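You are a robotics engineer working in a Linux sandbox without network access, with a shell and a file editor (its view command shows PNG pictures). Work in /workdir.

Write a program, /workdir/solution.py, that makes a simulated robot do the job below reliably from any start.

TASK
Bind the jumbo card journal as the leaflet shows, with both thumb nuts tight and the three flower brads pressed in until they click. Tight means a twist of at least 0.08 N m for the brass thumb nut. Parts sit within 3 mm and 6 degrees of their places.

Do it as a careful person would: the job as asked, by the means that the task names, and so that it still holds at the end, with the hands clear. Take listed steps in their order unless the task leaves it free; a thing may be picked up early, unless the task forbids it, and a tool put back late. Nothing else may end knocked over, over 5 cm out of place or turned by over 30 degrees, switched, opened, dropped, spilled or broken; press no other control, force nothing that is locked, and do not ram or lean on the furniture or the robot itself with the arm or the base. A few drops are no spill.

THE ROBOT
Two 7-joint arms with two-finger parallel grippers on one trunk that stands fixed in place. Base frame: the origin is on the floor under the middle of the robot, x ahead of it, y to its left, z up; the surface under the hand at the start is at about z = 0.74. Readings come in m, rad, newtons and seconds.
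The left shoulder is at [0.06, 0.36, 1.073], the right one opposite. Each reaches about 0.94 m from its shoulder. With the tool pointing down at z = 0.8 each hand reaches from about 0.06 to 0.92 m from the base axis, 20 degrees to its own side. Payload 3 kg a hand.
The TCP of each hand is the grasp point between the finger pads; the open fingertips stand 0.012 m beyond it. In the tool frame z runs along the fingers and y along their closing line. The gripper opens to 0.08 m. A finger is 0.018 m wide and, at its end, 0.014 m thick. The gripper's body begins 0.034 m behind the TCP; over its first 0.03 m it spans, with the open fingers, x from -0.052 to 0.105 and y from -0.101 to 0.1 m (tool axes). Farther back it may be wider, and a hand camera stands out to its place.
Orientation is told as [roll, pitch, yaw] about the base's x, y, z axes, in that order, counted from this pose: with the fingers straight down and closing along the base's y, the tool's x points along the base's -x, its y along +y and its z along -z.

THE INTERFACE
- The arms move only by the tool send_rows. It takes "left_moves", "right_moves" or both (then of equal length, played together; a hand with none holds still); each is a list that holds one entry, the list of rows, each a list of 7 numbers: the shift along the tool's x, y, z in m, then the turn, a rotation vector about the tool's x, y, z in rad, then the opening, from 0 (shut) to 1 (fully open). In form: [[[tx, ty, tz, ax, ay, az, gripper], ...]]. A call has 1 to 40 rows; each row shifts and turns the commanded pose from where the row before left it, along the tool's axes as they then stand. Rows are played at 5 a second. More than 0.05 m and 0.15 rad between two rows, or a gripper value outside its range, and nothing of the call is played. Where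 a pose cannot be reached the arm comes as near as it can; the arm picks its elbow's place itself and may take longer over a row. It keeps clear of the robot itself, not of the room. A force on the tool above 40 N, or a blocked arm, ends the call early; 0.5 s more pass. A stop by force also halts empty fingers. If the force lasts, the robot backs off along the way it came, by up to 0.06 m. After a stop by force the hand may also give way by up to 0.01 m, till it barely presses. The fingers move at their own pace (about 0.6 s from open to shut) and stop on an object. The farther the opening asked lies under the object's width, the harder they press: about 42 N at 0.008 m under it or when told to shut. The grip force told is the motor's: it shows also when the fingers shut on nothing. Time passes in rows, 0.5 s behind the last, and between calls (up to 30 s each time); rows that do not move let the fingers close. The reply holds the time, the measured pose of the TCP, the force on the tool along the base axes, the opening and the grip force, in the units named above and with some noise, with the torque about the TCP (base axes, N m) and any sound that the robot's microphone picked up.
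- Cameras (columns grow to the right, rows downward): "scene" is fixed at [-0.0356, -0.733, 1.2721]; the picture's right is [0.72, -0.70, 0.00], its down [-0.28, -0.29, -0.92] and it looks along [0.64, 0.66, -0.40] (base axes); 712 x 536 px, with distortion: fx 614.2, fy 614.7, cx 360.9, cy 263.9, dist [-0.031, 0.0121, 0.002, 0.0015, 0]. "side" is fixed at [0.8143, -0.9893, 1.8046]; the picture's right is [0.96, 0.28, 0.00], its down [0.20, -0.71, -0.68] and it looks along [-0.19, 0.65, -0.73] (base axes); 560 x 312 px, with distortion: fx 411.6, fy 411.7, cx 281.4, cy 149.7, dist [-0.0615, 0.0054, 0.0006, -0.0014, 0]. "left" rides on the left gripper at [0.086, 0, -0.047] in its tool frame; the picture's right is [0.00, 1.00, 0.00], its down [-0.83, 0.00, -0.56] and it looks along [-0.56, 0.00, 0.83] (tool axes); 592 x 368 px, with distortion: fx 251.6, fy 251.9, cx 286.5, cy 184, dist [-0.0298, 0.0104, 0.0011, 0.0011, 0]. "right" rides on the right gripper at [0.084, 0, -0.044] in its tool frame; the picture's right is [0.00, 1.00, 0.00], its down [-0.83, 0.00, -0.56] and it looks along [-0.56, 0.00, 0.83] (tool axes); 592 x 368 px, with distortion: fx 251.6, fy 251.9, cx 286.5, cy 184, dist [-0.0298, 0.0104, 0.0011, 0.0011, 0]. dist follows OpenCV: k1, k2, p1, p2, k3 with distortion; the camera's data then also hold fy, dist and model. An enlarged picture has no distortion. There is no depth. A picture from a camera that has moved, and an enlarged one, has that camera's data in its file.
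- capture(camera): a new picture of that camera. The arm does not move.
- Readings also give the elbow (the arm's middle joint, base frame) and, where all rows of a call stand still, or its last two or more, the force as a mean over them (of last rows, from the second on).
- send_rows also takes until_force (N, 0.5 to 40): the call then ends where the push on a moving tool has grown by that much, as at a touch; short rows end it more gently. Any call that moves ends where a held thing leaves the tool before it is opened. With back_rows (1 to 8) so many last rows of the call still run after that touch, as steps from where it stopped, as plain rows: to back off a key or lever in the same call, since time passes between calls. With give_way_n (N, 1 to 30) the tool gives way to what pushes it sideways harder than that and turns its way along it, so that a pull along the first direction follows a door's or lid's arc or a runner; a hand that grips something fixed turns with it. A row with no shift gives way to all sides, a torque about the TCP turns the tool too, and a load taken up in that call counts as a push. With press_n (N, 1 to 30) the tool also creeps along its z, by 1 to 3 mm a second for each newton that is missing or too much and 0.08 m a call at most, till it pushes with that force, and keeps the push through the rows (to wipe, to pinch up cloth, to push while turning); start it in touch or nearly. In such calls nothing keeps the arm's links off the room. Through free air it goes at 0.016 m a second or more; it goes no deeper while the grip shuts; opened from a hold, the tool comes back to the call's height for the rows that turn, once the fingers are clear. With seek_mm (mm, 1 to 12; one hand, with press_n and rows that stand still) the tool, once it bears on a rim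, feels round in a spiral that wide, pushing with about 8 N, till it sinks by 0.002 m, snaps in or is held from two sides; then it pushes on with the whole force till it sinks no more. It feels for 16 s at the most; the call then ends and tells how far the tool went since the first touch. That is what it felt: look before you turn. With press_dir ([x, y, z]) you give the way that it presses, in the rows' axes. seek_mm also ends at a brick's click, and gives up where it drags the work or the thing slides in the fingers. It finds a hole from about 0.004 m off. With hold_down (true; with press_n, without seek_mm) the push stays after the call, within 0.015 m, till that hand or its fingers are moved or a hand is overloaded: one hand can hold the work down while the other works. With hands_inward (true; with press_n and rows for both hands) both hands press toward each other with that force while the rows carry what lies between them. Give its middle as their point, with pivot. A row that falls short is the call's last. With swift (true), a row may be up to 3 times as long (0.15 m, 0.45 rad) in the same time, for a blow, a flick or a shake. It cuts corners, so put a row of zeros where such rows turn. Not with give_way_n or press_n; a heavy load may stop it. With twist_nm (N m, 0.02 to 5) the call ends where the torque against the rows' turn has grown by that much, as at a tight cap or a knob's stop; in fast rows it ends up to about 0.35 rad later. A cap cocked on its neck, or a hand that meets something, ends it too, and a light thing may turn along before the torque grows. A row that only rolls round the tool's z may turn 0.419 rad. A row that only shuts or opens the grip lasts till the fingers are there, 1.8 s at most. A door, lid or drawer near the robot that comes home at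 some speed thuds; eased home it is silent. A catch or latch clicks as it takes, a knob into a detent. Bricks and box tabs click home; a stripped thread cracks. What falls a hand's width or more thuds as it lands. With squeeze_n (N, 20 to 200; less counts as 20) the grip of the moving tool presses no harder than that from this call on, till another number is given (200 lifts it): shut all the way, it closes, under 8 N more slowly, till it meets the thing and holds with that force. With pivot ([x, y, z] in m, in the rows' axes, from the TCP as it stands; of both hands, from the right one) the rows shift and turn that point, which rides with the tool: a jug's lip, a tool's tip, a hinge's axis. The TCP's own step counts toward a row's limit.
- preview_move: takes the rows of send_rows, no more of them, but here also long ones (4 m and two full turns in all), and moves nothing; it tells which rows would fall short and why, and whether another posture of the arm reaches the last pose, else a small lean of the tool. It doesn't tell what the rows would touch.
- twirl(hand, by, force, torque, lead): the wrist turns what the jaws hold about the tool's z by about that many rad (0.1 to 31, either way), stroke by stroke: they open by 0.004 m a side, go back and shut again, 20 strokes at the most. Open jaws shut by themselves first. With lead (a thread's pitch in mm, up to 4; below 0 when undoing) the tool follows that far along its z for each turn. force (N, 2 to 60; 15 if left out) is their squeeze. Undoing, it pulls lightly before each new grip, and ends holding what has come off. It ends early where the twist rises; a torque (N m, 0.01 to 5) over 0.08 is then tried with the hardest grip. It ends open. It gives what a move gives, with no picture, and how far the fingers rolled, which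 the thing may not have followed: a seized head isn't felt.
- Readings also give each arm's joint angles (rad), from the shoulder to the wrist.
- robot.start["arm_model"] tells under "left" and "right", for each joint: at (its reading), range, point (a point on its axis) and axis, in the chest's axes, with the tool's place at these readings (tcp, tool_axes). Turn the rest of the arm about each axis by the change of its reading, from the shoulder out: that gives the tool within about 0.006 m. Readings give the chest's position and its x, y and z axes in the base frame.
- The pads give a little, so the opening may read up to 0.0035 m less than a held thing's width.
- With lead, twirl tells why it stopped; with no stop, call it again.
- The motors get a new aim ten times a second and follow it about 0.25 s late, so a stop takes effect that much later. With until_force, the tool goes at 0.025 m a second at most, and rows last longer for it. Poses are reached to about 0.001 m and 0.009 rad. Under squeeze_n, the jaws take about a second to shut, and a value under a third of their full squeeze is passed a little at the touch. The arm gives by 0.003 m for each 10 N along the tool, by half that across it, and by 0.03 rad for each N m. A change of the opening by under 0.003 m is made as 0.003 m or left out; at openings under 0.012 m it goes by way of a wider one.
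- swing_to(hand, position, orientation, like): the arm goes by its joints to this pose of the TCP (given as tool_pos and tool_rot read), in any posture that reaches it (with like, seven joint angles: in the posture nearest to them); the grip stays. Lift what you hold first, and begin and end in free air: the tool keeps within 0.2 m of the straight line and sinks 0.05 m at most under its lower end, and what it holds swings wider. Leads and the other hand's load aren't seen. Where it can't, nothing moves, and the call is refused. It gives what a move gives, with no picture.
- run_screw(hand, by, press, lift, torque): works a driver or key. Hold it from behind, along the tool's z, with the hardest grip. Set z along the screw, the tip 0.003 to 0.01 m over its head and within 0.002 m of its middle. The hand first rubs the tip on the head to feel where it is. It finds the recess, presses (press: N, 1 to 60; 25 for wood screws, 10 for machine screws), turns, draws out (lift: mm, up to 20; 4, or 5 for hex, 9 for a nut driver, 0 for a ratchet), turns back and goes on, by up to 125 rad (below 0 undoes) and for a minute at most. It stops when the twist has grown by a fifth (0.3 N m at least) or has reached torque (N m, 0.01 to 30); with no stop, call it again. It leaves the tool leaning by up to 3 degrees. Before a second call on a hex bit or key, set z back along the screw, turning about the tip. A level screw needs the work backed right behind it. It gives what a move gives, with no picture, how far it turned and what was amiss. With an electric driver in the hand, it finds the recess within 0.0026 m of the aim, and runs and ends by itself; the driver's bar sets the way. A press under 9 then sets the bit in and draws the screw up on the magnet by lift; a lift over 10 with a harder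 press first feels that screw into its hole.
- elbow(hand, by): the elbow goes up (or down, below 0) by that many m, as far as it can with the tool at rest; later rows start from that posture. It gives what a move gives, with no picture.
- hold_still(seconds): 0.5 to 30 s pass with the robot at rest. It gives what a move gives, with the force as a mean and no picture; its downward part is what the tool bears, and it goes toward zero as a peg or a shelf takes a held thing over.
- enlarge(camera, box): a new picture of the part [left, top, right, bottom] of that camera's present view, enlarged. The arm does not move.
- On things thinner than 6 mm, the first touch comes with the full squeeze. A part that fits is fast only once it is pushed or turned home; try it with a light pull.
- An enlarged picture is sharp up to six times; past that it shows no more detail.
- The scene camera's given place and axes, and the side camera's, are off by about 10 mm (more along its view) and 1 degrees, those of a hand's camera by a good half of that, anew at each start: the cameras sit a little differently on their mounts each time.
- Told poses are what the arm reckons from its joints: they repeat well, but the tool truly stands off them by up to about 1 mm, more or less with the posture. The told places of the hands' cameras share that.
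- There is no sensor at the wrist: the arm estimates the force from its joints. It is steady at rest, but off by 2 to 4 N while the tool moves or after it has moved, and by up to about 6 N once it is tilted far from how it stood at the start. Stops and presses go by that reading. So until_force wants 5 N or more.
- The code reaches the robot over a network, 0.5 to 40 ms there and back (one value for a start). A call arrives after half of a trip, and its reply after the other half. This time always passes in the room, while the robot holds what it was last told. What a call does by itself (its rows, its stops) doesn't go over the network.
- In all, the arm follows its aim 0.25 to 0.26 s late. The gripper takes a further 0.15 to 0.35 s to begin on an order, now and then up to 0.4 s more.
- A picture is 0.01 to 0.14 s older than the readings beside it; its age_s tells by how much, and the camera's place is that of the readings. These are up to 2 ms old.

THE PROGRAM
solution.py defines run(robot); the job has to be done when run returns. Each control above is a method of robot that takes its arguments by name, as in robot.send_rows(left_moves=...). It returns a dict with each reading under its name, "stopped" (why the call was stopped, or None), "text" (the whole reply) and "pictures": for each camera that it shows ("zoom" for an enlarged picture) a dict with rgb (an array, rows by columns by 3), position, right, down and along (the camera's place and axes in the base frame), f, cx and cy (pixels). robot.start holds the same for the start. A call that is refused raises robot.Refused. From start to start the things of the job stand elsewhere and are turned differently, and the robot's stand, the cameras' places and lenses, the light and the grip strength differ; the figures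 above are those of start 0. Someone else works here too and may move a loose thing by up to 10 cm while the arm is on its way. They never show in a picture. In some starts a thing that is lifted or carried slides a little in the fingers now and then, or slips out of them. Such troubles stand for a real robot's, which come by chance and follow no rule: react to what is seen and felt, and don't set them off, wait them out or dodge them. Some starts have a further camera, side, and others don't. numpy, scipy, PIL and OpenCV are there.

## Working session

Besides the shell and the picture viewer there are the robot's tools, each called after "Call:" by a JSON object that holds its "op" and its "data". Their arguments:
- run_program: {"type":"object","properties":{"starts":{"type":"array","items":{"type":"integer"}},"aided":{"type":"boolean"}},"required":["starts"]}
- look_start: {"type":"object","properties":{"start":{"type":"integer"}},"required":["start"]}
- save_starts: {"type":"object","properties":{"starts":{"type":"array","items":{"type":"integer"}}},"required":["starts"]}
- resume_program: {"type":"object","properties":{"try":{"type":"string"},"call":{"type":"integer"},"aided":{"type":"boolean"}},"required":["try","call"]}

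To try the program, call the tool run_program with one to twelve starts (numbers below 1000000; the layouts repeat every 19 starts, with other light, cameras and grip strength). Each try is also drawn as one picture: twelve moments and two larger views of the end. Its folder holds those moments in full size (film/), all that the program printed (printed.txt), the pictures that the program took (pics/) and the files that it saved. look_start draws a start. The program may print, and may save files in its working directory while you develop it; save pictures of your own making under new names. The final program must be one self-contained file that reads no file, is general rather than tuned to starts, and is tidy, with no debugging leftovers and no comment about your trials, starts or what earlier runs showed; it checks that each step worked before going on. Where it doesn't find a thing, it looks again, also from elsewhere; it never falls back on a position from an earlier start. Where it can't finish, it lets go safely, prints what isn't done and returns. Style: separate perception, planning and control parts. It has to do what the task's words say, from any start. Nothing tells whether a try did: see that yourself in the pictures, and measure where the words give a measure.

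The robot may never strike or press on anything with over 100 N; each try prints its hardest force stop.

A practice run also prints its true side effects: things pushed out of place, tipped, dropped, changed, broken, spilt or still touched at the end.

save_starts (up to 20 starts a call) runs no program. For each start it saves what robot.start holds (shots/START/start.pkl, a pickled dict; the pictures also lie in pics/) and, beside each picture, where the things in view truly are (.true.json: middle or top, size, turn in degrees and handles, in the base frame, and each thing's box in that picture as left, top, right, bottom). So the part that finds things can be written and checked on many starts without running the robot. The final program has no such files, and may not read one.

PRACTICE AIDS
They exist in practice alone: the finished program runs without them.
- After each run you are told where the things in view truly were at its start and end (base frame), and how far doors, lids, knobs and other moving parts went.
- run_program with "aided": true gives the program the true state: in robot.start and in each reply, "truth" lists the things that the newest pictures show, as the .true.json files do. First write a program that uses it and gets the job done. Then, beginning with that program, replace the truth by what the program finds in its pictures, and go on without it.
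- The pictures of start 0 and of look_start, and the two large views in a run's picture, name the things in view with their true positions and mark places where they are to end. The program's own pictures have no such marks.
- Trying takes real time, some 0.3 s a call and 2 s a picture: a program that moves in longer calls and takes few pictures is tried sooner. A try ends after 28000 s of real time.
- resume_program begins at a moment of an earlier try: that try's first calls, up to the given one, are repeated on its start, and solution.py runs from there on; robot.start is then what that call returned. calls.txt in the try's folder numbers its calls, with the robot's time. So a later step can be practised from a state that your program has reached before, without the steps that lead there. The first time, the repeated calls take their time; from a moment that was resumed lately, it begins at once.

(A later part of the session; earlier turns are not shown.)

```bash
cd /workdir && cat src/26_fits.py src/30_paths.py src/32_grasps.py src/34_steps.py
```

```text
# ----------------------------------------------------------------------------
# Perception: things whose poses are roughly known
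# ----------------------------------------------------------------------------

FAIR_SUPPORT = 0.55


def best_fit(views, shape, guesses, reach, spread, blockers=(), slack=0.0, enough=0.8):
    """Refine one guess after the other until a fit has enough support, and give the best."""
    best = None
    for guess in guesses:
        fit = refine(views, shape, guess, reach, spread, blockers, slack)
        fit = refine(views, shape, fit.pose, reach / 3, spread, blockers, slack)
        if best is None or fit.support > best.support:
            best = fit
        if best.support >= enough:
            break
    return best


def nearest_first(*ranges):
    return sorted(grid_points(*ranges), key=np.linalg.norm)


def fit_lying_card(views, part, blockers):
    """The pose of a card from close views, starting from a rough one."""
    guesses = [part.pose.turned(5 * DEG * np.array([x, y, 0]), part.pose.t).raised(5 * MM * z)
               for x, y, z in nearest_first(*[(-1, 0, 1)] * 3)]
    return best_fit(views, part.shape, guesses, 4 * MM, [0.005] * 3 + [0.1] * 3, blockers, 0.5 * MM, 0.75)


def fit_below(view, part, blockers):
    """The pose of a resting part from the hand that is about to take it."""
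    return best_fit([view], part.shape, [part.pose], 2.5 * MM, [0.002, 0.002, 0.0004] + [0.02] * 3, blockers)


def fit_in_hand(views, shape, held):
    """The pose of a part in the tool frame; it may have slid along the pads and turned between them."""
    size = np.linalg.norm(shape.points, axis=1).max()
    guesses = (held.turned((0, spin * 4 * MM / size, 0), held(shape.handle.pose.t)).shifted(2.5 * MM * np.array([x, 0, z]))
               for x, z, spin in nearest_first(range(-3, 4), range(-2, 3), range(-2, 3)))
    return best_fit(views, shape, guesses, 1.8 * MM, [0.002, 0.0005, 0.002, 0.03, 0.12, 0.02],
                    enough=0.75 if isinstance(shape, Card) else 0.88)


def fit_landmark(views, shape, point, blockers):
    """The place of a post's tip or of a hole."""
    guesses = [Pose(t=point + 2 * MM * shift) for shift in nearest_first(range(-2, 3), range(-2, 3), (-1, 0, 1))]
    return best_fit(views, shape, guesses, 2 * MM, [0.003] * 3 + [1e-4] * 3, blockers, 0.1 * MM, GOOD_SUPPORT)


def fit_on_seat(views, shape, seat, blockers):
    """The pose of a part that a post or a hole leaves free to sit higher or lower."""
    guesses = [seat.raised(rise * MM) for rise in (0, 2, -2, 4)]
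    return best_fit(views, shape, guesses, 2 * MM, [0.0004, 0.0004, 0.003] + [0.03] * 3, blockers, enough=0.75)


# ----------------------------------------------------------------------------
# Planning: reach, routes and viewpoints
# ----------------------------------------------------------------------------

LONGEST_STRETCH = 0.715
WIDEST_WRIST_TURN = 2.6
FARTHEST_ACROSS = 0.22
TRAVEL_HEIGHTS = (0.805, 0.85, 0.89, 0.93)
TRAVEL_MARGIN = 0.015
OVER_POSTS_Z = 0.85
PALM_MARGIN = 4 * MM


def bearing(side, point):
    """The direction from that side's shoulder to a point."""
    return float(np.arctan2(point[1] - side * SHOULDER[1], point[0] - SHOULDER[0]))


def wrist_turn(side, pose):
    """How far the last joint is from the middle of its range."""
    return wrap(tool_angles(pose)[2] - bearing(side, pose.t) + side * np.pi / 4)


def stretch(side, pose):
    """The distance from the shoulder to the wrist."""
    to_shoulder = SHOULDER * (1, side, 1) - (pose.t - 0.207 * pose.axis)
    along = to_shoulder @ pose.axis
    return np.hypot(along, np.linalg.norm(to_shoulder - along * pose.axis) - 0.088)


def strain(side, pose):
    """A cost that grows near the arm's limits and is infinite beyond them."""
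    length, twist = stretch(side, pose), abs(wrist_turn(side, pose))
    if length > LONGEST_STRETCH or twist > WIDEST_WRIST_TURN or side * pose.t[1] < -FARTHEST_ACROSS:
        return np.inf
    return (max(length - 0.685, 0) / 0.02) ** 2 + 0.08 * twist ** 2


def leaned_into_reach(side, pose, about):
    """The pose, leaning outwards about a point by the few degrees that the arm may need to reach it."""
    axis = turn(bearing(side, about) * UP) @ (0, -1, 0)
    for _ in range(12):
        if stretch(side, pose) > LONGEST_STRETCH - 2 * MM:
            pose = pose.turned(0.5 * DEG * axis, about)
    return pose


def drawn_into_reach(side, pose):
    away = turn(bearing(side, pose.t) * UP)[:, 0]
    return pose.shifted(-1.2 * max(stretch(side, pose) - LONGEST_STRETCH + 5 * MM, 0) * away)


def hand_clearance(solids, pose, gap, enough, shifts=np.zeros((1, 3))):
    """How far the hand is from the solids, for each shift of its pose."""
    fingers = clearance(solids, pose(finger_points(gap)) + shifts[:, None], enough)
    palm = clearance(solids, pose(PALM_POINTS) + shifts[:, None], enough + PALM_MARGIN)
    return np.minimum(fingers, palm - PALM_MARGIN)


def path_through(side, poses, step, turn_step):
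    """Poses along straight lines through the given ones, easing in and out and keeping the wrist within its range."""
    knots = np.array([np.r_[pose.t, tool_angles(pose)] for pose in poses])
    knots[:, 5] = [wrist_turn(side, pose) + bearing(side, pose.t) - side * np.pi / 4 for pose in poses]
    change = np.diff(knots, axis=0)
    lengths = np.maximum(np.linalg.norm(change[:, :3], axis=1) / step, np.linalg.norm(change[:, 3:], axis=1) / turn_step)
    marks = np.r_[0, np.cumsum(lengths + 1e-9)]
    count = int(np.ceil(marks[-1]))
    shares = np.r_[0.5, np.ones(count - 1), 0.5, 0.15] if count > 1 else np.ones(1)
    times = marks[-1] * np.cumsum(shares) / shares.sum()
    return [tool_pose(knot[:3], *knot[3:]) for knot in zip(*[np.interp(times, marks, column) for column in knots.T])]


def plan_route(side, start, end, solids, gap, load=None):
    """Waypoints that rise from the start, cross over everything and come straight down on the end.

    load holds the points of a carried part in the tool frame. If no route is quite free, the best one is given.
    """
    def room_at(pose):
        if stretch(side, pose) > max(LONGEST_STRETCH, stretch(side, start)) + MM:
            return -1.0
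        room = hand_clearance(solids, pose, round(gap, 3), TRAVEL_MARGIN)[0]
        return room if load is None else min(room, clearance(solids, pose(load), TRAVEL_MARGIN))

    def drawn_in(pose):
        away = (pose.t - SHOULDER * (1, side, 1)) * (1, 1, 0)
        return pose.shifted(-unit(away) * max(np.linalg.norm(away) - 0.58, 0))

    routes, wanted = [], min(room_at(start), room_at(end)) - MM
    for z in TRAVEL_HEIGHTS:
        first, last = (pose.at_height(max(pose.t[2], z)) for pose in (start, end))
        for waypoints in ([first, last], [first, drawn_in(first), drawn_in(last), last]):
            routes.append((min(map(room_at, path_through(side, waypoints, 0.012, 0.1))), waypoints + [end]))
            if routes[-1][0] >= max(wanted, 8 * MM):
                return routes[-1][1]
    return max(routes, key=lambda route: route[0])[1]


def plan_viewpoints(side, mount, target, solids, count, distance):
    """Tool poses from which the camera sees the target from well spread directions."""
    candidates = []
    for yaw, pitch, sideways, forward, further in product((0, -0.6, 0.6, -1.2, 1.2, -1.8, 1.8), (0, -0.3, -0.55, 0.3),
                                                          (0, -0.6, 0.6), (-0.45, -0.1, 0.25), (0, 0.05, 0.12)):
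        tool = tool_pose((0, 0, 0), 0, pitch, bearing(side, target) + yaw)
        ray = tool.R @ mount.R @ unit((sideways, forward, 1))
        tool = tool.shifted(target - (distance + further) * ray - tool(mount.t))
        cost = strain(side, tool) + 0.7 * abs(yaw) + abs(pitch) + 10 * further + 5 * max(ray[2] + 0.65, 0)
        if cost < np.inf:
            candidates.append((cost, ray, tool))
    rays, chosen = [], []

    def merit(candidate):
        cost, ray, tool = candidate
        sameness = sum(max(0.8 - angle_between(ray, other), 0) for other in rays)
        return -cost - 4 * sameness - (np.linalg.norm(tool.R - chosen[-1].R) if chosen else 0)

    while candidates and len(chosen) < count:
        candidates.sort(key=merit)
        while candidates:
            _, ray, tool = candidates.pop()
            if tool.t[2] > BOARD_Z + 0.06 and hand_clearance(solids, tool, FULL_GAP, 0.02)[0] > 0.019 \
                    and in_sight(solids, tool(mount.t), target - 0.012 * ray):
                rays.append(ray)
                chosen.append(tool)
                break
    return chosen


def plan_sightings(side, place):
    """Tool poses near a placing pose and turned like it, so that what is seen from them shares the arm's error there."""
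    heading = turn(tool_angles(place)[2] * UP)
    return [drawn_into_reach(side, place.shifted(heading @ shift).at_height(OVER_POSTS_Z + 0.005))
            for shift in ((0.03, 0.045, 0), (0, 0, 0), (0.03, -0.045, 0))]


# ----------------------------------------------------------------------------
# Planning: grasps and places
# ----------------------------------------------------------------------------

FINGER_MARGIN = 1.3 * MM
LEANS = DEG * np.array([0, -7, 7, -14, 14, -21, 21, -27, 27, -30, 32, 37, 42, 47])
SET_DOWN_LEANS = (-32 * DEG, 51 * DEG)
GRIP_SPOTS = MM * grid_points([0, -2, 2, -4, 4, -5.5, 5.5], [0], np.arange(3, 12.1, 0.75))
YAW_CHOICES = (0, -0.4, 0.4, -0.8, 0.8, -1.2, 1.2, -1.6, 1.6, -2.1, 2.1, -2.6, 2.6, np.pi)
RELEASE_PLAY = 8 * MM
REGRASP_COST = 4.5

Grasp = namedtuple("Grasp", "side tool held width opening cost")
Option = namedtuple("Option", "cost least_more final side attitude width")
Transfer = namedtuple("Transfer", "part grasp place final cost")


def right_way_up(part):
    if part.shape.reversible and part.pose.axis[2] < 0:
        return Pose(frame_about(-part.pose.axis), part.pose.t)
    return part.pose


def contact_lengths(half_height, axis):
    """For each grip spot, the length of a handle's side that lies well within the pads; axis is in the tool frame."""
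    points = GRIP_SPOTS[:, None] + np.linspace(-half_height, half_height, 15)[:, None] * axis
    beyond = np.abs(points[..., ::2] - (0, 3 * MM)) - (4.5 * MM, 4.8 * MM)
    depth = 4 * MM - np.linalg.norm(np.maximum(beyond, 0), axis=-1)
    return 2 * half_height * np.clip(depth / (2.5 * MM), 0, 1).mean(1)


def grasp_attitudes(part, along):
    """Poses at the middle of a jaw line in which the jaws meet the part squarely, each with the part's width."""
    pose = right_way_up(part)
    for y, middle, width in part.shape.jaw_lines(pose, along):
        if abs(y[2]) > 0.27:
            continue
        down = unit(y[2] * y - UP)
        in_line = np.arctan2(np.cross(pose.axis, down) @ y, -pose.axis @ down)
        for lean in np.r_[LEANS, [in_line] if 2 * DEG < abs(in_line) < LEANS.max() else []]:
            z = turn(lean * y) @ down
            yield Pose(np.column_stack([np.cross(y, z), y, z]), middle), width


def fit_grasp(side, part, tool, width, solids):
    """The firmest grasp in this attitude that keeps the hand clear of everything, if there is one."""
    pose, handle = right_way_up(part), part.shape.handle
    contact = contact_lengths(handle.half[2], pose.axis @ tool.R)
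    costs = 4 * (1 - contact / (2 * handle.half[2])) ** 2 + 100 * np.abs(GRIP_SPOTS[:, 0]) - 20 * GRIP_SPOTS[:, 2]
    shifts = -GRIP_SPOTS @ tool.R.T
    order = [k for k in np.argsort(costs) if contact[k] > 2.2 * MM and strain(side, tool.shifted(shifts[k])) < np.inf]
    for batch in filter(len, np.array_split(order, [6, 24])):
        batch = batch[hand_clearance(solids, tool, round(width, 3), 2 * MM, shifts[batch]) >= FINGER_MARGIN]
        for play in (14 * MM, 8 * MM, 4 * MM) if len(batch) else ():
            opening = round(width + play, 3)
            free = batch[hand_clearance(solids + part.solids, tool, opening, 2 * MM, shifts[batch]) >= FINGER_MARGIN]
            if len(free):
                tool = tool.shifted(shifts[free[0]])
                return Grasp(side, tool, tool.inv() @ pose, width, opening, costs[free[0]] + 3 * MM / play)
    return None


def with_yaw(tool, yaw, about):
    return tool.turned((yaw - tool_angles(tool)[2]) * UP, about)


def place_choices(side, shape, held, goal):
    """Tool poses in reach that bring a held part to its goal, with their costs, the easiest first."""
    tool = goal @ held.inv()
    if isinstance(shape, Card):
        choices = [(strain(side, tool) + 0.4 * (1 - held.R[0, 1]), tool)]
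    else:
        tools = [(abs(yaw), with_yaw(tool, bearing(side, goal.t) + yaw, goal.t)) for yaw in YAW_CHOICES]
        choices = [(strain(side, tool) + 0.3 * yaw, tool) for yaw, tool in tools]
    return sorted((choice for choice in choices if choice[0] < np.inf), key=lambda choice: choice[0])


def plan_place(side, shape, held, width, goal, solids):
    for cost, tool in place_choices(side, shape, held, goal):
        if hand_clearance(solids, tool.raised(2 * MM), round(width + RELEASE_PLAY, 3), 2 * MM)[0] > 0:
            return cost, tool
    return np.inf, None


def free_spots(shape, solids):
    """Level places within reach of both hands that have room for the part and the fingers, the handiest first."""
    radius = np.linalg.norm(shape.points, axis=1).max() + (0.015 if isinstance(shape, Card) else 0.045)
    disc = drum(radius / MM, 0, 0).surface(0.012)
    spots = []
    for z in (TABLE_Z, BOARD_Z):
        centres = grid_points(np.arange(0.39, 0.7, 0.025), np.arange(-0.2, 0.21, 0.025), [z])
        borne = clearance(solids, (centres[:, None] + disc[::7])[..., None, :], 0.005).max(1) < 0.003
        clear = np.min([clearance(solids, centres[:, None] + disc + h * UP, 0.008) for h in (0.008, 0.02)], axis=0) > 0.0065
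        spots.extend(centres[borne & clear])
    return sorted(spots, key=lambda spot: np.hypot(spot[0] - 0.52, 0.5 * spot[1]))[::3][:8]


def righting(shape, held):
    """The tool's pitch for setting a held part down as nearly upright as the table allows, and the tilt left."""
    axis = -held.axis if shape.reversible and held.axis[2] > 0 else held.axis
    needed = np.arctan2(axis[0], -axis[2])
    pitch = np.clip(needed, *SET_DOWN_LEANS)
    return pitch, abs(needed - pitch)


def plan_set_down(side, shape, held, width, spots, solids):
    """A tool pose that sets a held part down on one of the spots, to be taken anew."""
    gap = round(width + RELEASE_PLAY, 3)
    for share in (1, 0.97, 0.94, 0.9, 0.8):
        attitude = tool_pose((0, 0, 0), 0, share * righting(shape, held)[0], 0)
        middle = attitude(held.t)
        lowest = min((attitude @ held)(shape.points)[:, 2].min(), attitude(finger_points(gap))[:, 2].min() - MM)
        for spot, yaw in product(spots, YAW_CHOICES[:7]):
            tool = with_yaw(attitude.shifted(spot - (middle[0], middle[1], lowest)), bearing(side, spot) + yaw, spot)
            if strain(side, tool) < 1 and hand_clearance(solids, tool, gap, 2 * MM)[0] > 0:
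                return tool
    return None


def transfer_options(part, goal, along, history):
    """Ways to take hold of the part, the most promising first; what the history shows as tried counts as worse."""
    shape, pose = part.shape, right_way_up(part)
    easy_lean, widest_lean = DEG * np.array({BEAD: (16, 30), BRAD: (14, 30), NUT: (8, 22)}.get(shape, (10, 22)))
    options = []
    for (attitude, width), side in product(grasp_attitudes(part, along), (-1, 1)):
        tool = attitude.shifted(-9 * MM * attitude.axis)
        if strain(side, drawn_into_reach(side, tool)) == np.inf or stretch(side, tool) > LONGEST_STRETCH + 6 * MM:
            continue
        effort = min(strain(side, tool), 3) + 3 * (1 + tool.R[2, 2]) + 4 * abs(tool.R[2, 1])
        effort += 100 * np.linalg.norm(attitude.t - pose(shape.handle.pose.t))
        effort += sum(2.0 for tried in history if tried.grasp.side == side and separation(tried.grasp.tool, tool) < 0.04)
        held = tool.inv() @ pose
        lean = angle_between(held.axis, -UP)
        if lean < widest_lean:
            for cost, _ in place_choices(side, shape, held, goal)[:1]:
                options.append(Option(effort + (lean / easy_lean) ** 2, cost, True, side, attitude, width))
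        detour = REGRASP_COST * (1 + sum(not tried.final for tried in history)) + 12 * righting(shape, held)[1]
        options.append(Option(effort + detour, 0, False, side, attitude, width))
    return sorted(options, key=lambda option: option.cost + option.least_more)


def plan_transfer(part, goal, solids, along, history=(), bound=np.inf):
    """The best way to take the part to its goal or, failing that, to a spot from which that will be easier."""
    best, spots = None, None
    for option in transfer_options(part, goal, along, history):
        if option.cost + option.least_more >= bound:
            break
        grasp = fit_grasp(option.side, part, option.attitude, option.width, solids)
        if grasp is None or option.cost + grasp.cost >= bound:
            continue
        if option.final:
            more, place = plan_place(grasp.side, part.shape, grasp.held, grasp.width, goal, solids)
        else:
            spots = free_spots(part.shape, solids) if spots is None else spots
            more, place = 0, plan_set_down(grasp.side, part.shape, grasp.held, grasp.width, spots, solids)
        if place is not None and option.cost + grasp.cost + more < bound:
            best = Transfer(part, grasp, place, option.final, option.cost + grasp.cost + more)
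            bound = best.cost - 0.3
    return best


# ----------------------------------------------------------------------------
# Planning: the leaflet's steps and what is known of the table
# ----------------------------------------------------------------------------

DEEPEST_BEAD_CARRY = 30 * MM
NUT_DROP = 4 * MM

# A step's seat and the points of its landmarks are given in the frame of the back cover.
Step = namedtuple("Step", "kind seat landmark points")


def leaflet_steps():
    tips, level, steps = POSTS + POST_HEIGHT * UP, 0.0, []
    for bead, card in LAYERS:
        steps += [Step(bead, post + (level + BEAD.foot) * UP, POST, tip[None]) for post, tip in zip(POSTS, tips)]
        level += BEAD_HEIGHT + SHAPES[card].foot
        steps.append(Step(card, level * UP, POST, tips))
    steps += [Step("nut", tip + (NUT.foot - NUT_DROP) * UP, POST, tip[None]) for tip in tips]
    return steps + [Step("brad", hole + BRAD.half_height * UP, HOLE, hole[None]) for hole in BRAD_HOLES + level * UP]


STEPS = leaflet_steps()
KIT = Counter(step.kind for step in STEPS)

# Heights over a part's seat: where its foot meets the post or hole, between which it may catch, where it is let go.
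Descent = namedtuple("Descent", "entry catch clear release")


def plan_descent(step):
    shape = SHAPES[step.kind]
    entry = step.points[0, 2] + shape.foot - step.seat[2]
    if shape in (NUT, BRAD):
        return Descent(entry, entry, entry - 3 * MM, MM if shape is BRAD else 0.0)
    release = max(entry - shape.foot - DEEPEST_BEAD_CARRY, 0.0) if shape is BEAD else 0.0
    return Descent(entry, entry - THREAD_LENGTH + MM, max(entry - THREAD_LENGTH - 3 * MM, 0.0), release)


def aligned_seat(step, jig, measured):
    """The step's seat in the base frame, given where its landmarks were measured."""
    expected = jig(step.points)
    seat = (jig @ Pose(t=step.seat)).shifted(measured.mean(0) - expected.mean(0))
    if len(measured) == 1:
        return seat
    yaws = [np.arctan2(*(points[0] - points[1])[1::-1]) for points in (measured, expected)]
    return seat.turned(wrap(yaws[0] - yaws[1]) * UP, measured.mean(0))


def wiggle(tool, top, bottom, radii, turns):
    """Poses that circle down over the tool pose and end in line with it again."""
    shares = np.linspace(0, 1, 5 * turns)
    angles, radius = 2 * np.pi * turns * shares, np.interp(shares, (0, 1), radii)
    shifts = np.column_stack([radius * np.cos(angles), radius * np.sin(angles), top + (bottom - top) * shares])
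    return [tool.shifted(shift) for shift in shifts] + [tool.raised(bottom)]


def straight_down(tool, top, bottom, step):
    return [tool.raised(rise) for rise in np.linspace(top, bottom, int(np.ceil((top - bottom) / step)) + 1)[1:]]


class Scene:
    """Where the board and the parts are known to be."""

    def __init__(self):
        self.board = self.jig = None
        self.fixtures, self.loose, self.fitted = [], [], []

    def set_board(self, board):
        self.board, self.jig = board, board.raised(BACK_COVER.foot)
        self.fixtures = [solid.moved(board) for solid in FIXTURES] + [solid.moved(self.jig) for solid in BACK_COVER.solids]

    def solids(self, but=None):
        return self.fixtures + [solid for part in self.loose + self.fitted if part is not but for solid in part.solids]

    def solids_near(self, point, but=None):
        return [solid for solid in self.solids(but) if solid.distance(point) < 0.08]

    def missing(self):
        return KIT - Counter(part.kind for part in self.loose + self.fitted)

    def knows_part_at(self, point):
        return any(np.linalg.norm(part.pose.t - point) < 0.011
                   for part in self.loose + self.fitted if isinstance(part.shape, Round))

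    def on_a_card(self, point):
        sheets = [part.solids[0] for part in self.loose + self.fitted if isinstance(part.shape, Card)]
        return not in_sight(sheets + [BACK_COVER.sheet.moved(self.jig)], OVERHEAD, point - 0.1 * UP)

    def fallen(self, part):
        """The part's pose after a straight fall onto what is known to be under it."""
        drops = np.arange(0, 0.4, 2 * MM)
        points = part.pose(part.shape.points) - drops[:, None, None] * UP
        return part.pose.raised(-drops[np.argmax(clearance(self.solids(part), points, 2 * MM) < MM)])

    def choose(self, step, history, first_choice):
        """The best transfer for a step; a part that was handled already goes before the others."""
        goal = (self.jig @ Pose(t=step.seat)).raised(plan_descent(step).release)
        parts = sorted((part for part in self.loose if part.kind == step.kind),
                       key=lambda part: (part is not first_choice, np.linalg.norm(part.pose.t - goal.t)))
        best = None
        for part in parts:
            bound = best.cost - 0.5 if best else np.inf
            best = plan_transfer(part, goal, self.solids(part), self.board.R[:, 0], history, bound) or best
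            if best and part is first_choice:
                break
        return best
```

```bash
cd /workdir && cat src/40_hand.py src/42_arms.py src/44_lookout.py
```

```text
# ----------------------------------------------------------------------------
# Control: one arm with its gripper and camera
# ----------------------------------------------------------------------------

ROW_TIME = 0.2
FASTEST_ROLL = 0.41


class Mishap(Exception):
    """An attempt went wrong; another one may work."""


class Unfinished(Exception):
    """The job cannot go on."""


class Hand:
    """Moves one arm from its measured pose to wanted poses and takes pictures with its camera."""

    def __init__(self, robot, name, readings):
        self.robot, self.name, self.readings = robot, name, readings
        self.side = 1 if name == "left" else -1
        self.mount = nominal_mount()
        self.opening = self.gap
        self.aim, self.aim_checks = self.pose, 1
        self.clicks = 0
        self.lens = robot.capture(camera=name)["pictures"][name]

    def reading(self, key):
        return self.readings[f"{self.name}_{key}"]

    @property
    def pose(self):
        return tool_pose(self.reading("tool_pos"), *self.reading("tool_rot"))

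    @property
    def gap(self):
        return float(self.reading("finger_gap"))

    @property
    def push(self):
        """The upward force on the tool."""
        return float(self.reading("contact_force")[2])

    def call(self, control, **arguments):
        try:
            reply = control(**arguments)
        except self.robot.Refused as refusal:
            self.forget_aim()
            raise Mishap(f"the robot refused: {refusal}") from refusal
        self.readings.update(reply)
        self.clicks += any(sound in str(reply.get("heard")) for sound in ("snap", "click"))
        return reply

    def row(self, step=np.zeros(6), opening=None):
        opening = self.opening if opening is None else opening
        return [float(value) for value in step] + [float(np.clip(opening / FULL_GAP, 0, 1))]

    def send(self, rows, **options):
        for first in range(0, len(rows), 40):
            reply = self.call(self.robot.send_rows, **{f"{self.name}_moves": [rows[first:first + 40]]}, **options)
            if reply["stopped"]:
                break
        return reply

    def settle(self):
        for _ in range(4):
            before = self.pose
            self.send([self.row()])
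            if np.linalg.norm(self.pose(CAMERA_PLACE) - before(CAMERA_PLACE)) < 0.4 * MM:
                break

    def open_to(self, gap):
        self.opening = gap
        self.send([self.row()] * 2)

    def shut(self, squeeze):
        self.opening = 0.0
        self.send([self.row()] * 3, squeeze_n=squeeze)

    def move(self, *poses, speed=0.22, spin=0.65, **options):
        return self.follow(path_through(self.side, (self.aim,) + poses, speed * ROW_TIME, spin * ROW_TIME), **options)

    def follow(self, path, **options):
        """Play a row for each pose of the path, and keep track of the pose that the arm is left aiming at."""
        steps = [(a, (b.t - a.t) @ a.R, rotation_between(a, b)) for a, b in zip([self.aim] + path, path)]
        reply = self.send([self.row(np.r_[shift, rotvec]) for _, shift, rotvec in steps], **options)
        self.aim, pose = path[-1], self.pose
        if reply["stopped"]:
            passed = [a @ Pose(turn(share * rotvec), share * shift) for a, shift, rotvec in steps for share in np.linspace(0, 1, 21)]
            self.aim, self.aim_checks = min(passed, key=lambda aim: separation(aim, pose)), 1
        elif not options:
            self.aim_checks = min(self.aim_checks + 1, 8) if separation(self.aim, pose) < 3 * MM else 1
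            share = 1 / self.aim_checks
            self.aim = self.aim @ Pose(turn(share * rotation_between(self.aim, pose)), share * self.aim.inv()(pose.t))
        return reply

    def forget_aim(self):
        self.aim, self.aim_checks = self.pose, 1

    def wind(self, angle, width):
        """Take light hold of a round thing, roll it clockwise with a slight push, let go and roll back."""
        count = int(np.ceil(angle / FASTEST_ROLL))
        roll, push = np.array([0, 0, 0, 0, 0, angle / count]), np.array([0, 0, 1.2 * MM, 0, 0, 0])
        forth = [self.row(step, width - 3 * MM) for step in [np.zeros(6), push] + [roll] * count]
        back = [self.row(step) for step in [np.zeros(6), -push] + [-roll] * count]
        if self.send(forth + back, squeeze_n=200)["stopped"]:
            self.forget_aim()

    def twirl(self, **options):
        reply = self.call(self.robot.twirl, hand=self.name, **options)
        self.opening = self.gap
        self.forget_aim()
        return reply

    def picture(self, box):
        return self.call(self.robot.enlarge, camera=self.name, box=[round(edge) for edge in box])["pictures"]["zoom"]

    def box_round(self, point, radius):
        """The part of the camera's picture that shows a ball given in the tool frame."""
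        x, y, depth = self.mount.inv()(point)
        depth = max(depth, 0.02)
        size = np.array(self.lens["rgb"].shape[1::-1], float)
        ray = np.array([x, y]) / depth
        r2 = min(ray @ ray, 2.0)
        k1, k2 = self.lens.get("dist", (0, 0))[:2]
        middle = [self.lens["cx"], self.lens["cy"]] + self.lens["f"] * ray * (1 + k1 * r2 + k2 * r2 * r2)
        half = size * np.clip(self.lens["f"] * radius / depth * np.hypot(1, ray[1]) / size[1], 1 / 12, 0.5)
        middle = np.clip(middle, half, size - half)
        return np.r_[middle - half, middle + half]

    def view(self, box):
        return View(self.picture(box), self.pose, self.mount, self.gap)

    def look(self, point, radius):
        return self.view(self.box_round(self.pose.inv()(point), radius))

    def look_all_over(self):
        """Enlarged views that together cover the camera's picture down to the fingers."""
        size = np.array(self.lens["rgb"].shape[1::-1])
        return [self.view(np.r_[corner * size, (corner + 0.38) * size]) for corner in grid_points((0, 0.31, 0.62), (0, 0.337))]

    def look_in_hand(self, point, radius):
        """A view of a point given in the tool frame, with the tool frame as its world."""
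        return View(self.picture(self.box_round(point, radius)), Pose(), self.mount, self.gap)

    def pad_views(self):
        return [PadView(self.picture(self.box_round(pad_corners(side).mean(0), 0.019)), side) for side in (-1, 1)]


# ----------------------------------------------------------------------------
# Control: both arms in the scene
# ----------------------------------------------------------------------------

class Arms:
    """Takes one hand at a time across the table while the other waits at its side."""

    def __init__(self, robot, scene):
        readings = dict(robot.start)
        self.hands = {1: Hand(robot, "left", readings), -1: Hand(robot, "right", readings)}
        self.scene = scene

    @property
    def clicks(self):
        return sum(hand.clicks for hand in self.hands.values())

    def nearest(self, point):
        return min(self.hands.values(), key=lambda hand: np.linalg.norm(hand.pose.t - point))

    def travel(self, hand, end, load=None):
        for _ in range(2):
            if hand.move(*plan_route(hand.side, hand.aim, end, self.scene.solids(), hand.gap, load))["stopped"]:
                raise Mishap("the hand was stopped on its way")
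            hand.settle()
            if separation(hand.pose, end) < 5 * MM:
                return
        raise Mishap("the hand did not arrive")

    def park(self, hand):
        rest = tool_pose((0.45, hand.side * 0.5, 1.0), yaw=hand.side * 0.3)
        if separation(hand.pose, rest) > 0.02:
            self.travel(hand, rest)

    def take(self, side):
        """The hand on that side, once the other is out of its way."""
        self.park(self.hands[-side])
        return self.hands[side]

    def calibrate(self):
        """Find how each hand's camera sits, from its fingers in front of different backgrounds."""
        for hand in self.hands.values():
            if hand.gap < FULL_GAP - MM:
                hand.open_to(FULL_GAP)
            views = hand.pad_views()
            for x, y in ((0.45, 0.5), (0.4, 0.3), (0.6, 0.4)):
                self.travel(hand, tool_pose((x, hand.side * y, 1.0), yaw=hand.side * 0.3))
                views = views[-2:] + hand.pad_views()
                fit = calibrate_mount(views)
                if fit.support > GOOD_SUPPORT:
                    hand.mount = fit.pose
                    break
            else:
                raise Unfinished(f"the {hand.name} camera does not show its fingers")


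# ----------------------------------------------------------------------------
# Control: looking for things
# ----------------------------------------------------------------------------

SURVEY_Z = 1.11
# Rounds of camera stations: x, distance from the middle, pitch.
SURVEYS = (((0.5, 0.22, 0.45), (0.65, 0.22, 0.0)), ((0.56, 0.34, 0.45), (0.7, 0.3, 0.1)), ((0.45, 0.15, 0.45), (0.68, 0.15, 0.1)))


class Lookout:
    """Moves the hand cameras about to keep the scene up to date."""

    def __init__(self, arms, scene):
        self.arms, self.scene = arms, scene

    def survey(self, stations):
        for hand in self.arms.hands.values():
            self.arms.park(hand)
        groups = []
        for (x, y, pitch), hand in product(stations, self.arms.hands.values()):
            tool = tool_pose((x, hand.side * y, SURVEY_Z), pitch=pitch) @ Pose(t=-CAMERA_PLACE)
            hand.opening = FULL_GAP
            self.arms.travel(hand, drawn_into_reach(hand.side, tool))
            groups.append(hand.look_all_over())
        return Plan(groups)

    def views_round(self, point, radius, distance=0.16):
        """Three views of a point from different sides, taken by the hand that is better placed."""
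        ready = self.arms.nearest(point)
        hand = self.arms.take(ready.side if ready.side * point[1] > -0.05 else -ready.side)
        hand.opening = FULL_GAP
        views = []
        for tool in plan_viewpoints(hand.side, hand.mount, point, self.scene.solids(), 3, distance):
            with suppress(Mishap):
                self.arms.travel(hand, tool)
                views.append(hand.look(point, radius))
        return views

    def inspect_spot(self, point):
        """Look closely at a point and add the small part that lies there to the scene."""
        views = self.views_round(point, 0.026)
        part = recognise(views, point, self.scene.solids_near(point)) if len(views) > 1 else None
        if part is None or self.scene.knows_part_at(part.pose.t):
            return None
        self.scene.loose.append(part)
        return part

    def inspect_card(self, part):
        """Look closely at a card that is not in the scene, and add it if it lies about where its pose says."""
        views = self.views_round(part.pose.t, 0.075, 0.2)
        fit = fit_lying_card(views, part, self.scene.solids_near(part.pose.t))
        if fit.support < FAIR_SUPPORT:
            return None
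        self.scene.loose.append(Part(part.kind, fit.pose))
        return self.scene.loose[-1]

    def inspect(self, part):
        """Look anew at a part where it was last known to be."""
        if part in self.scene.loose:
            self.scene.loose.remove(part)
        return self.inspect_card(part) if isinstance(part.shape, Card) else self.inspect_spot(part.pose.t)

    def update_cards(self, plan):
        scene = self.scene
        scene.loose = [part for part in scene.loose if isinstance(part.shape, Round)]
        for kind in CARD_HUES:
            if scene.missing()[kind]:
                fit = plan.find_card(kind, [LEAFLET.moved(scene.board), BACK_COVER.sheet.moved(scene.jig)])
                if fit.support > FAIR_SUPPORT:
                    scene.loose.append(Part(kind, fit.pose))

    def likely_spots(self, plan, near):
        """The spots that may be unknown small parts: the clear ones in an order that keeps the way short, then the others."""
        def doubt(spot):
            point, rounded = spot
            distance = np.linalg.norm((point - near)[:2]) if near is not None else 0.0
            return max(0.75 - rounded, 0) + 0.2 * self.scene.on_a_card(point) + 0.5 * distance - 0.001 * point[1]

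        leaflet = LEAFLET.moved(self.scene.board)
        spots = [spot for spot in plan.find_spots(self.scene.solids()) if in_sight([leaflet], OVERHEAD, spot[0] - 0.03 * UP)]
        return [point for point, _ in sorted(spots, key=doubt)]

    def search(self, kinds, near=None):
        """Survey the table, from new stations each time, until no part of these kinds is missing."""
        scene = self.scene
        for stations in SURVEYS:
            plan = self.survey(stations)
            if scene.board is None:
                scene.set_board(plan.find_board())
            self.update_cards(plan)
            in_vain = 0
            for point in self.likely_spots(plan, near):
                if in_vain < 8 and any(scene.missing()[kind] for kind in kinds if kind not in CARD_HUES):
                    in_vain += not scene.knows_part_at(point) and not self.inspect_spot(point)
            if not any(scene.missing()[kind] for kind in kinds):
                return

    def find_another(self, kind, near=None):
        """Search for a part of that kind which the scene does not hold yet."""
        known = list(self.scene.loose)
        self.search([kind], near)
        found = next((part for part in self.scene.loose if part.kind == kind and part not in known), None)
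        return self.inspect(found) if found and isinstance(found.shape, Card) else found

    def find_again(self, part):
        """The part as it lies now, after it was set down, dropped or not found in its place."""
        found = self.inspect(part)
        if found and found.kind == part.kind:
            return found
        return self.find_another(part.kind, part.pose.t) if self.scene.missing()[part.kind] else None

    def measure_seat(self, hand, step, place):
        """Where the step's part is to sit, as seen by the hand that will put it there."""
        points = self.scene.jig(step.points)
        hand.opening = FULL_GAP
        views = []
        for tool in sorted(plan_sightings(hand.side, place), key=lambda tool: np.linalg.norm(tool.t - hand.pose.t)):
            self.arms.travel(hand, tool)
            views.append([hand.look(point - 0.005 * UP, 0.018) for point in points])
        fits = [fit_landmark(seen, step.landmark, point, self.scene.solids_near(point) if step.landmark is POST else ())
                for point, seen in zip(points, zip(*views))]
        if min(fit.support for fit in fits) < FAIR_SUPPORT:
            raise Mishap("its place is not to be seen")
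        return aligned_seat(step, self.scene.jig, np.array([fit.pose.t for fit in fits]))

    def check_seat(self, hand, part):
        """Make sure that a part sits where it was put: by a look from that hand or, in doubt, from all round."""
        def sits(views):
            fit = fit_on_seat(views, part.shape, part.pose, self.scene.solids_near(part.pose.t, part))
            return (fit.support > FAIR_SUPPORT and np.linalg.norm(fit.pose.t - part.pose.t) < 3 * MM
                    and angle_between(fit.pose.axis, UP) < (12 if part.shape is BRAD else 6) * DEG)

        radius = 0.08 if isinstance(part.shape, Card) else 0.02
        if not sits([hand.look(part.pose.t, radius)]) and not sits(self.views_round(part.pose.t, radius)):
            raise Mishap("it does not sit in its place")
```

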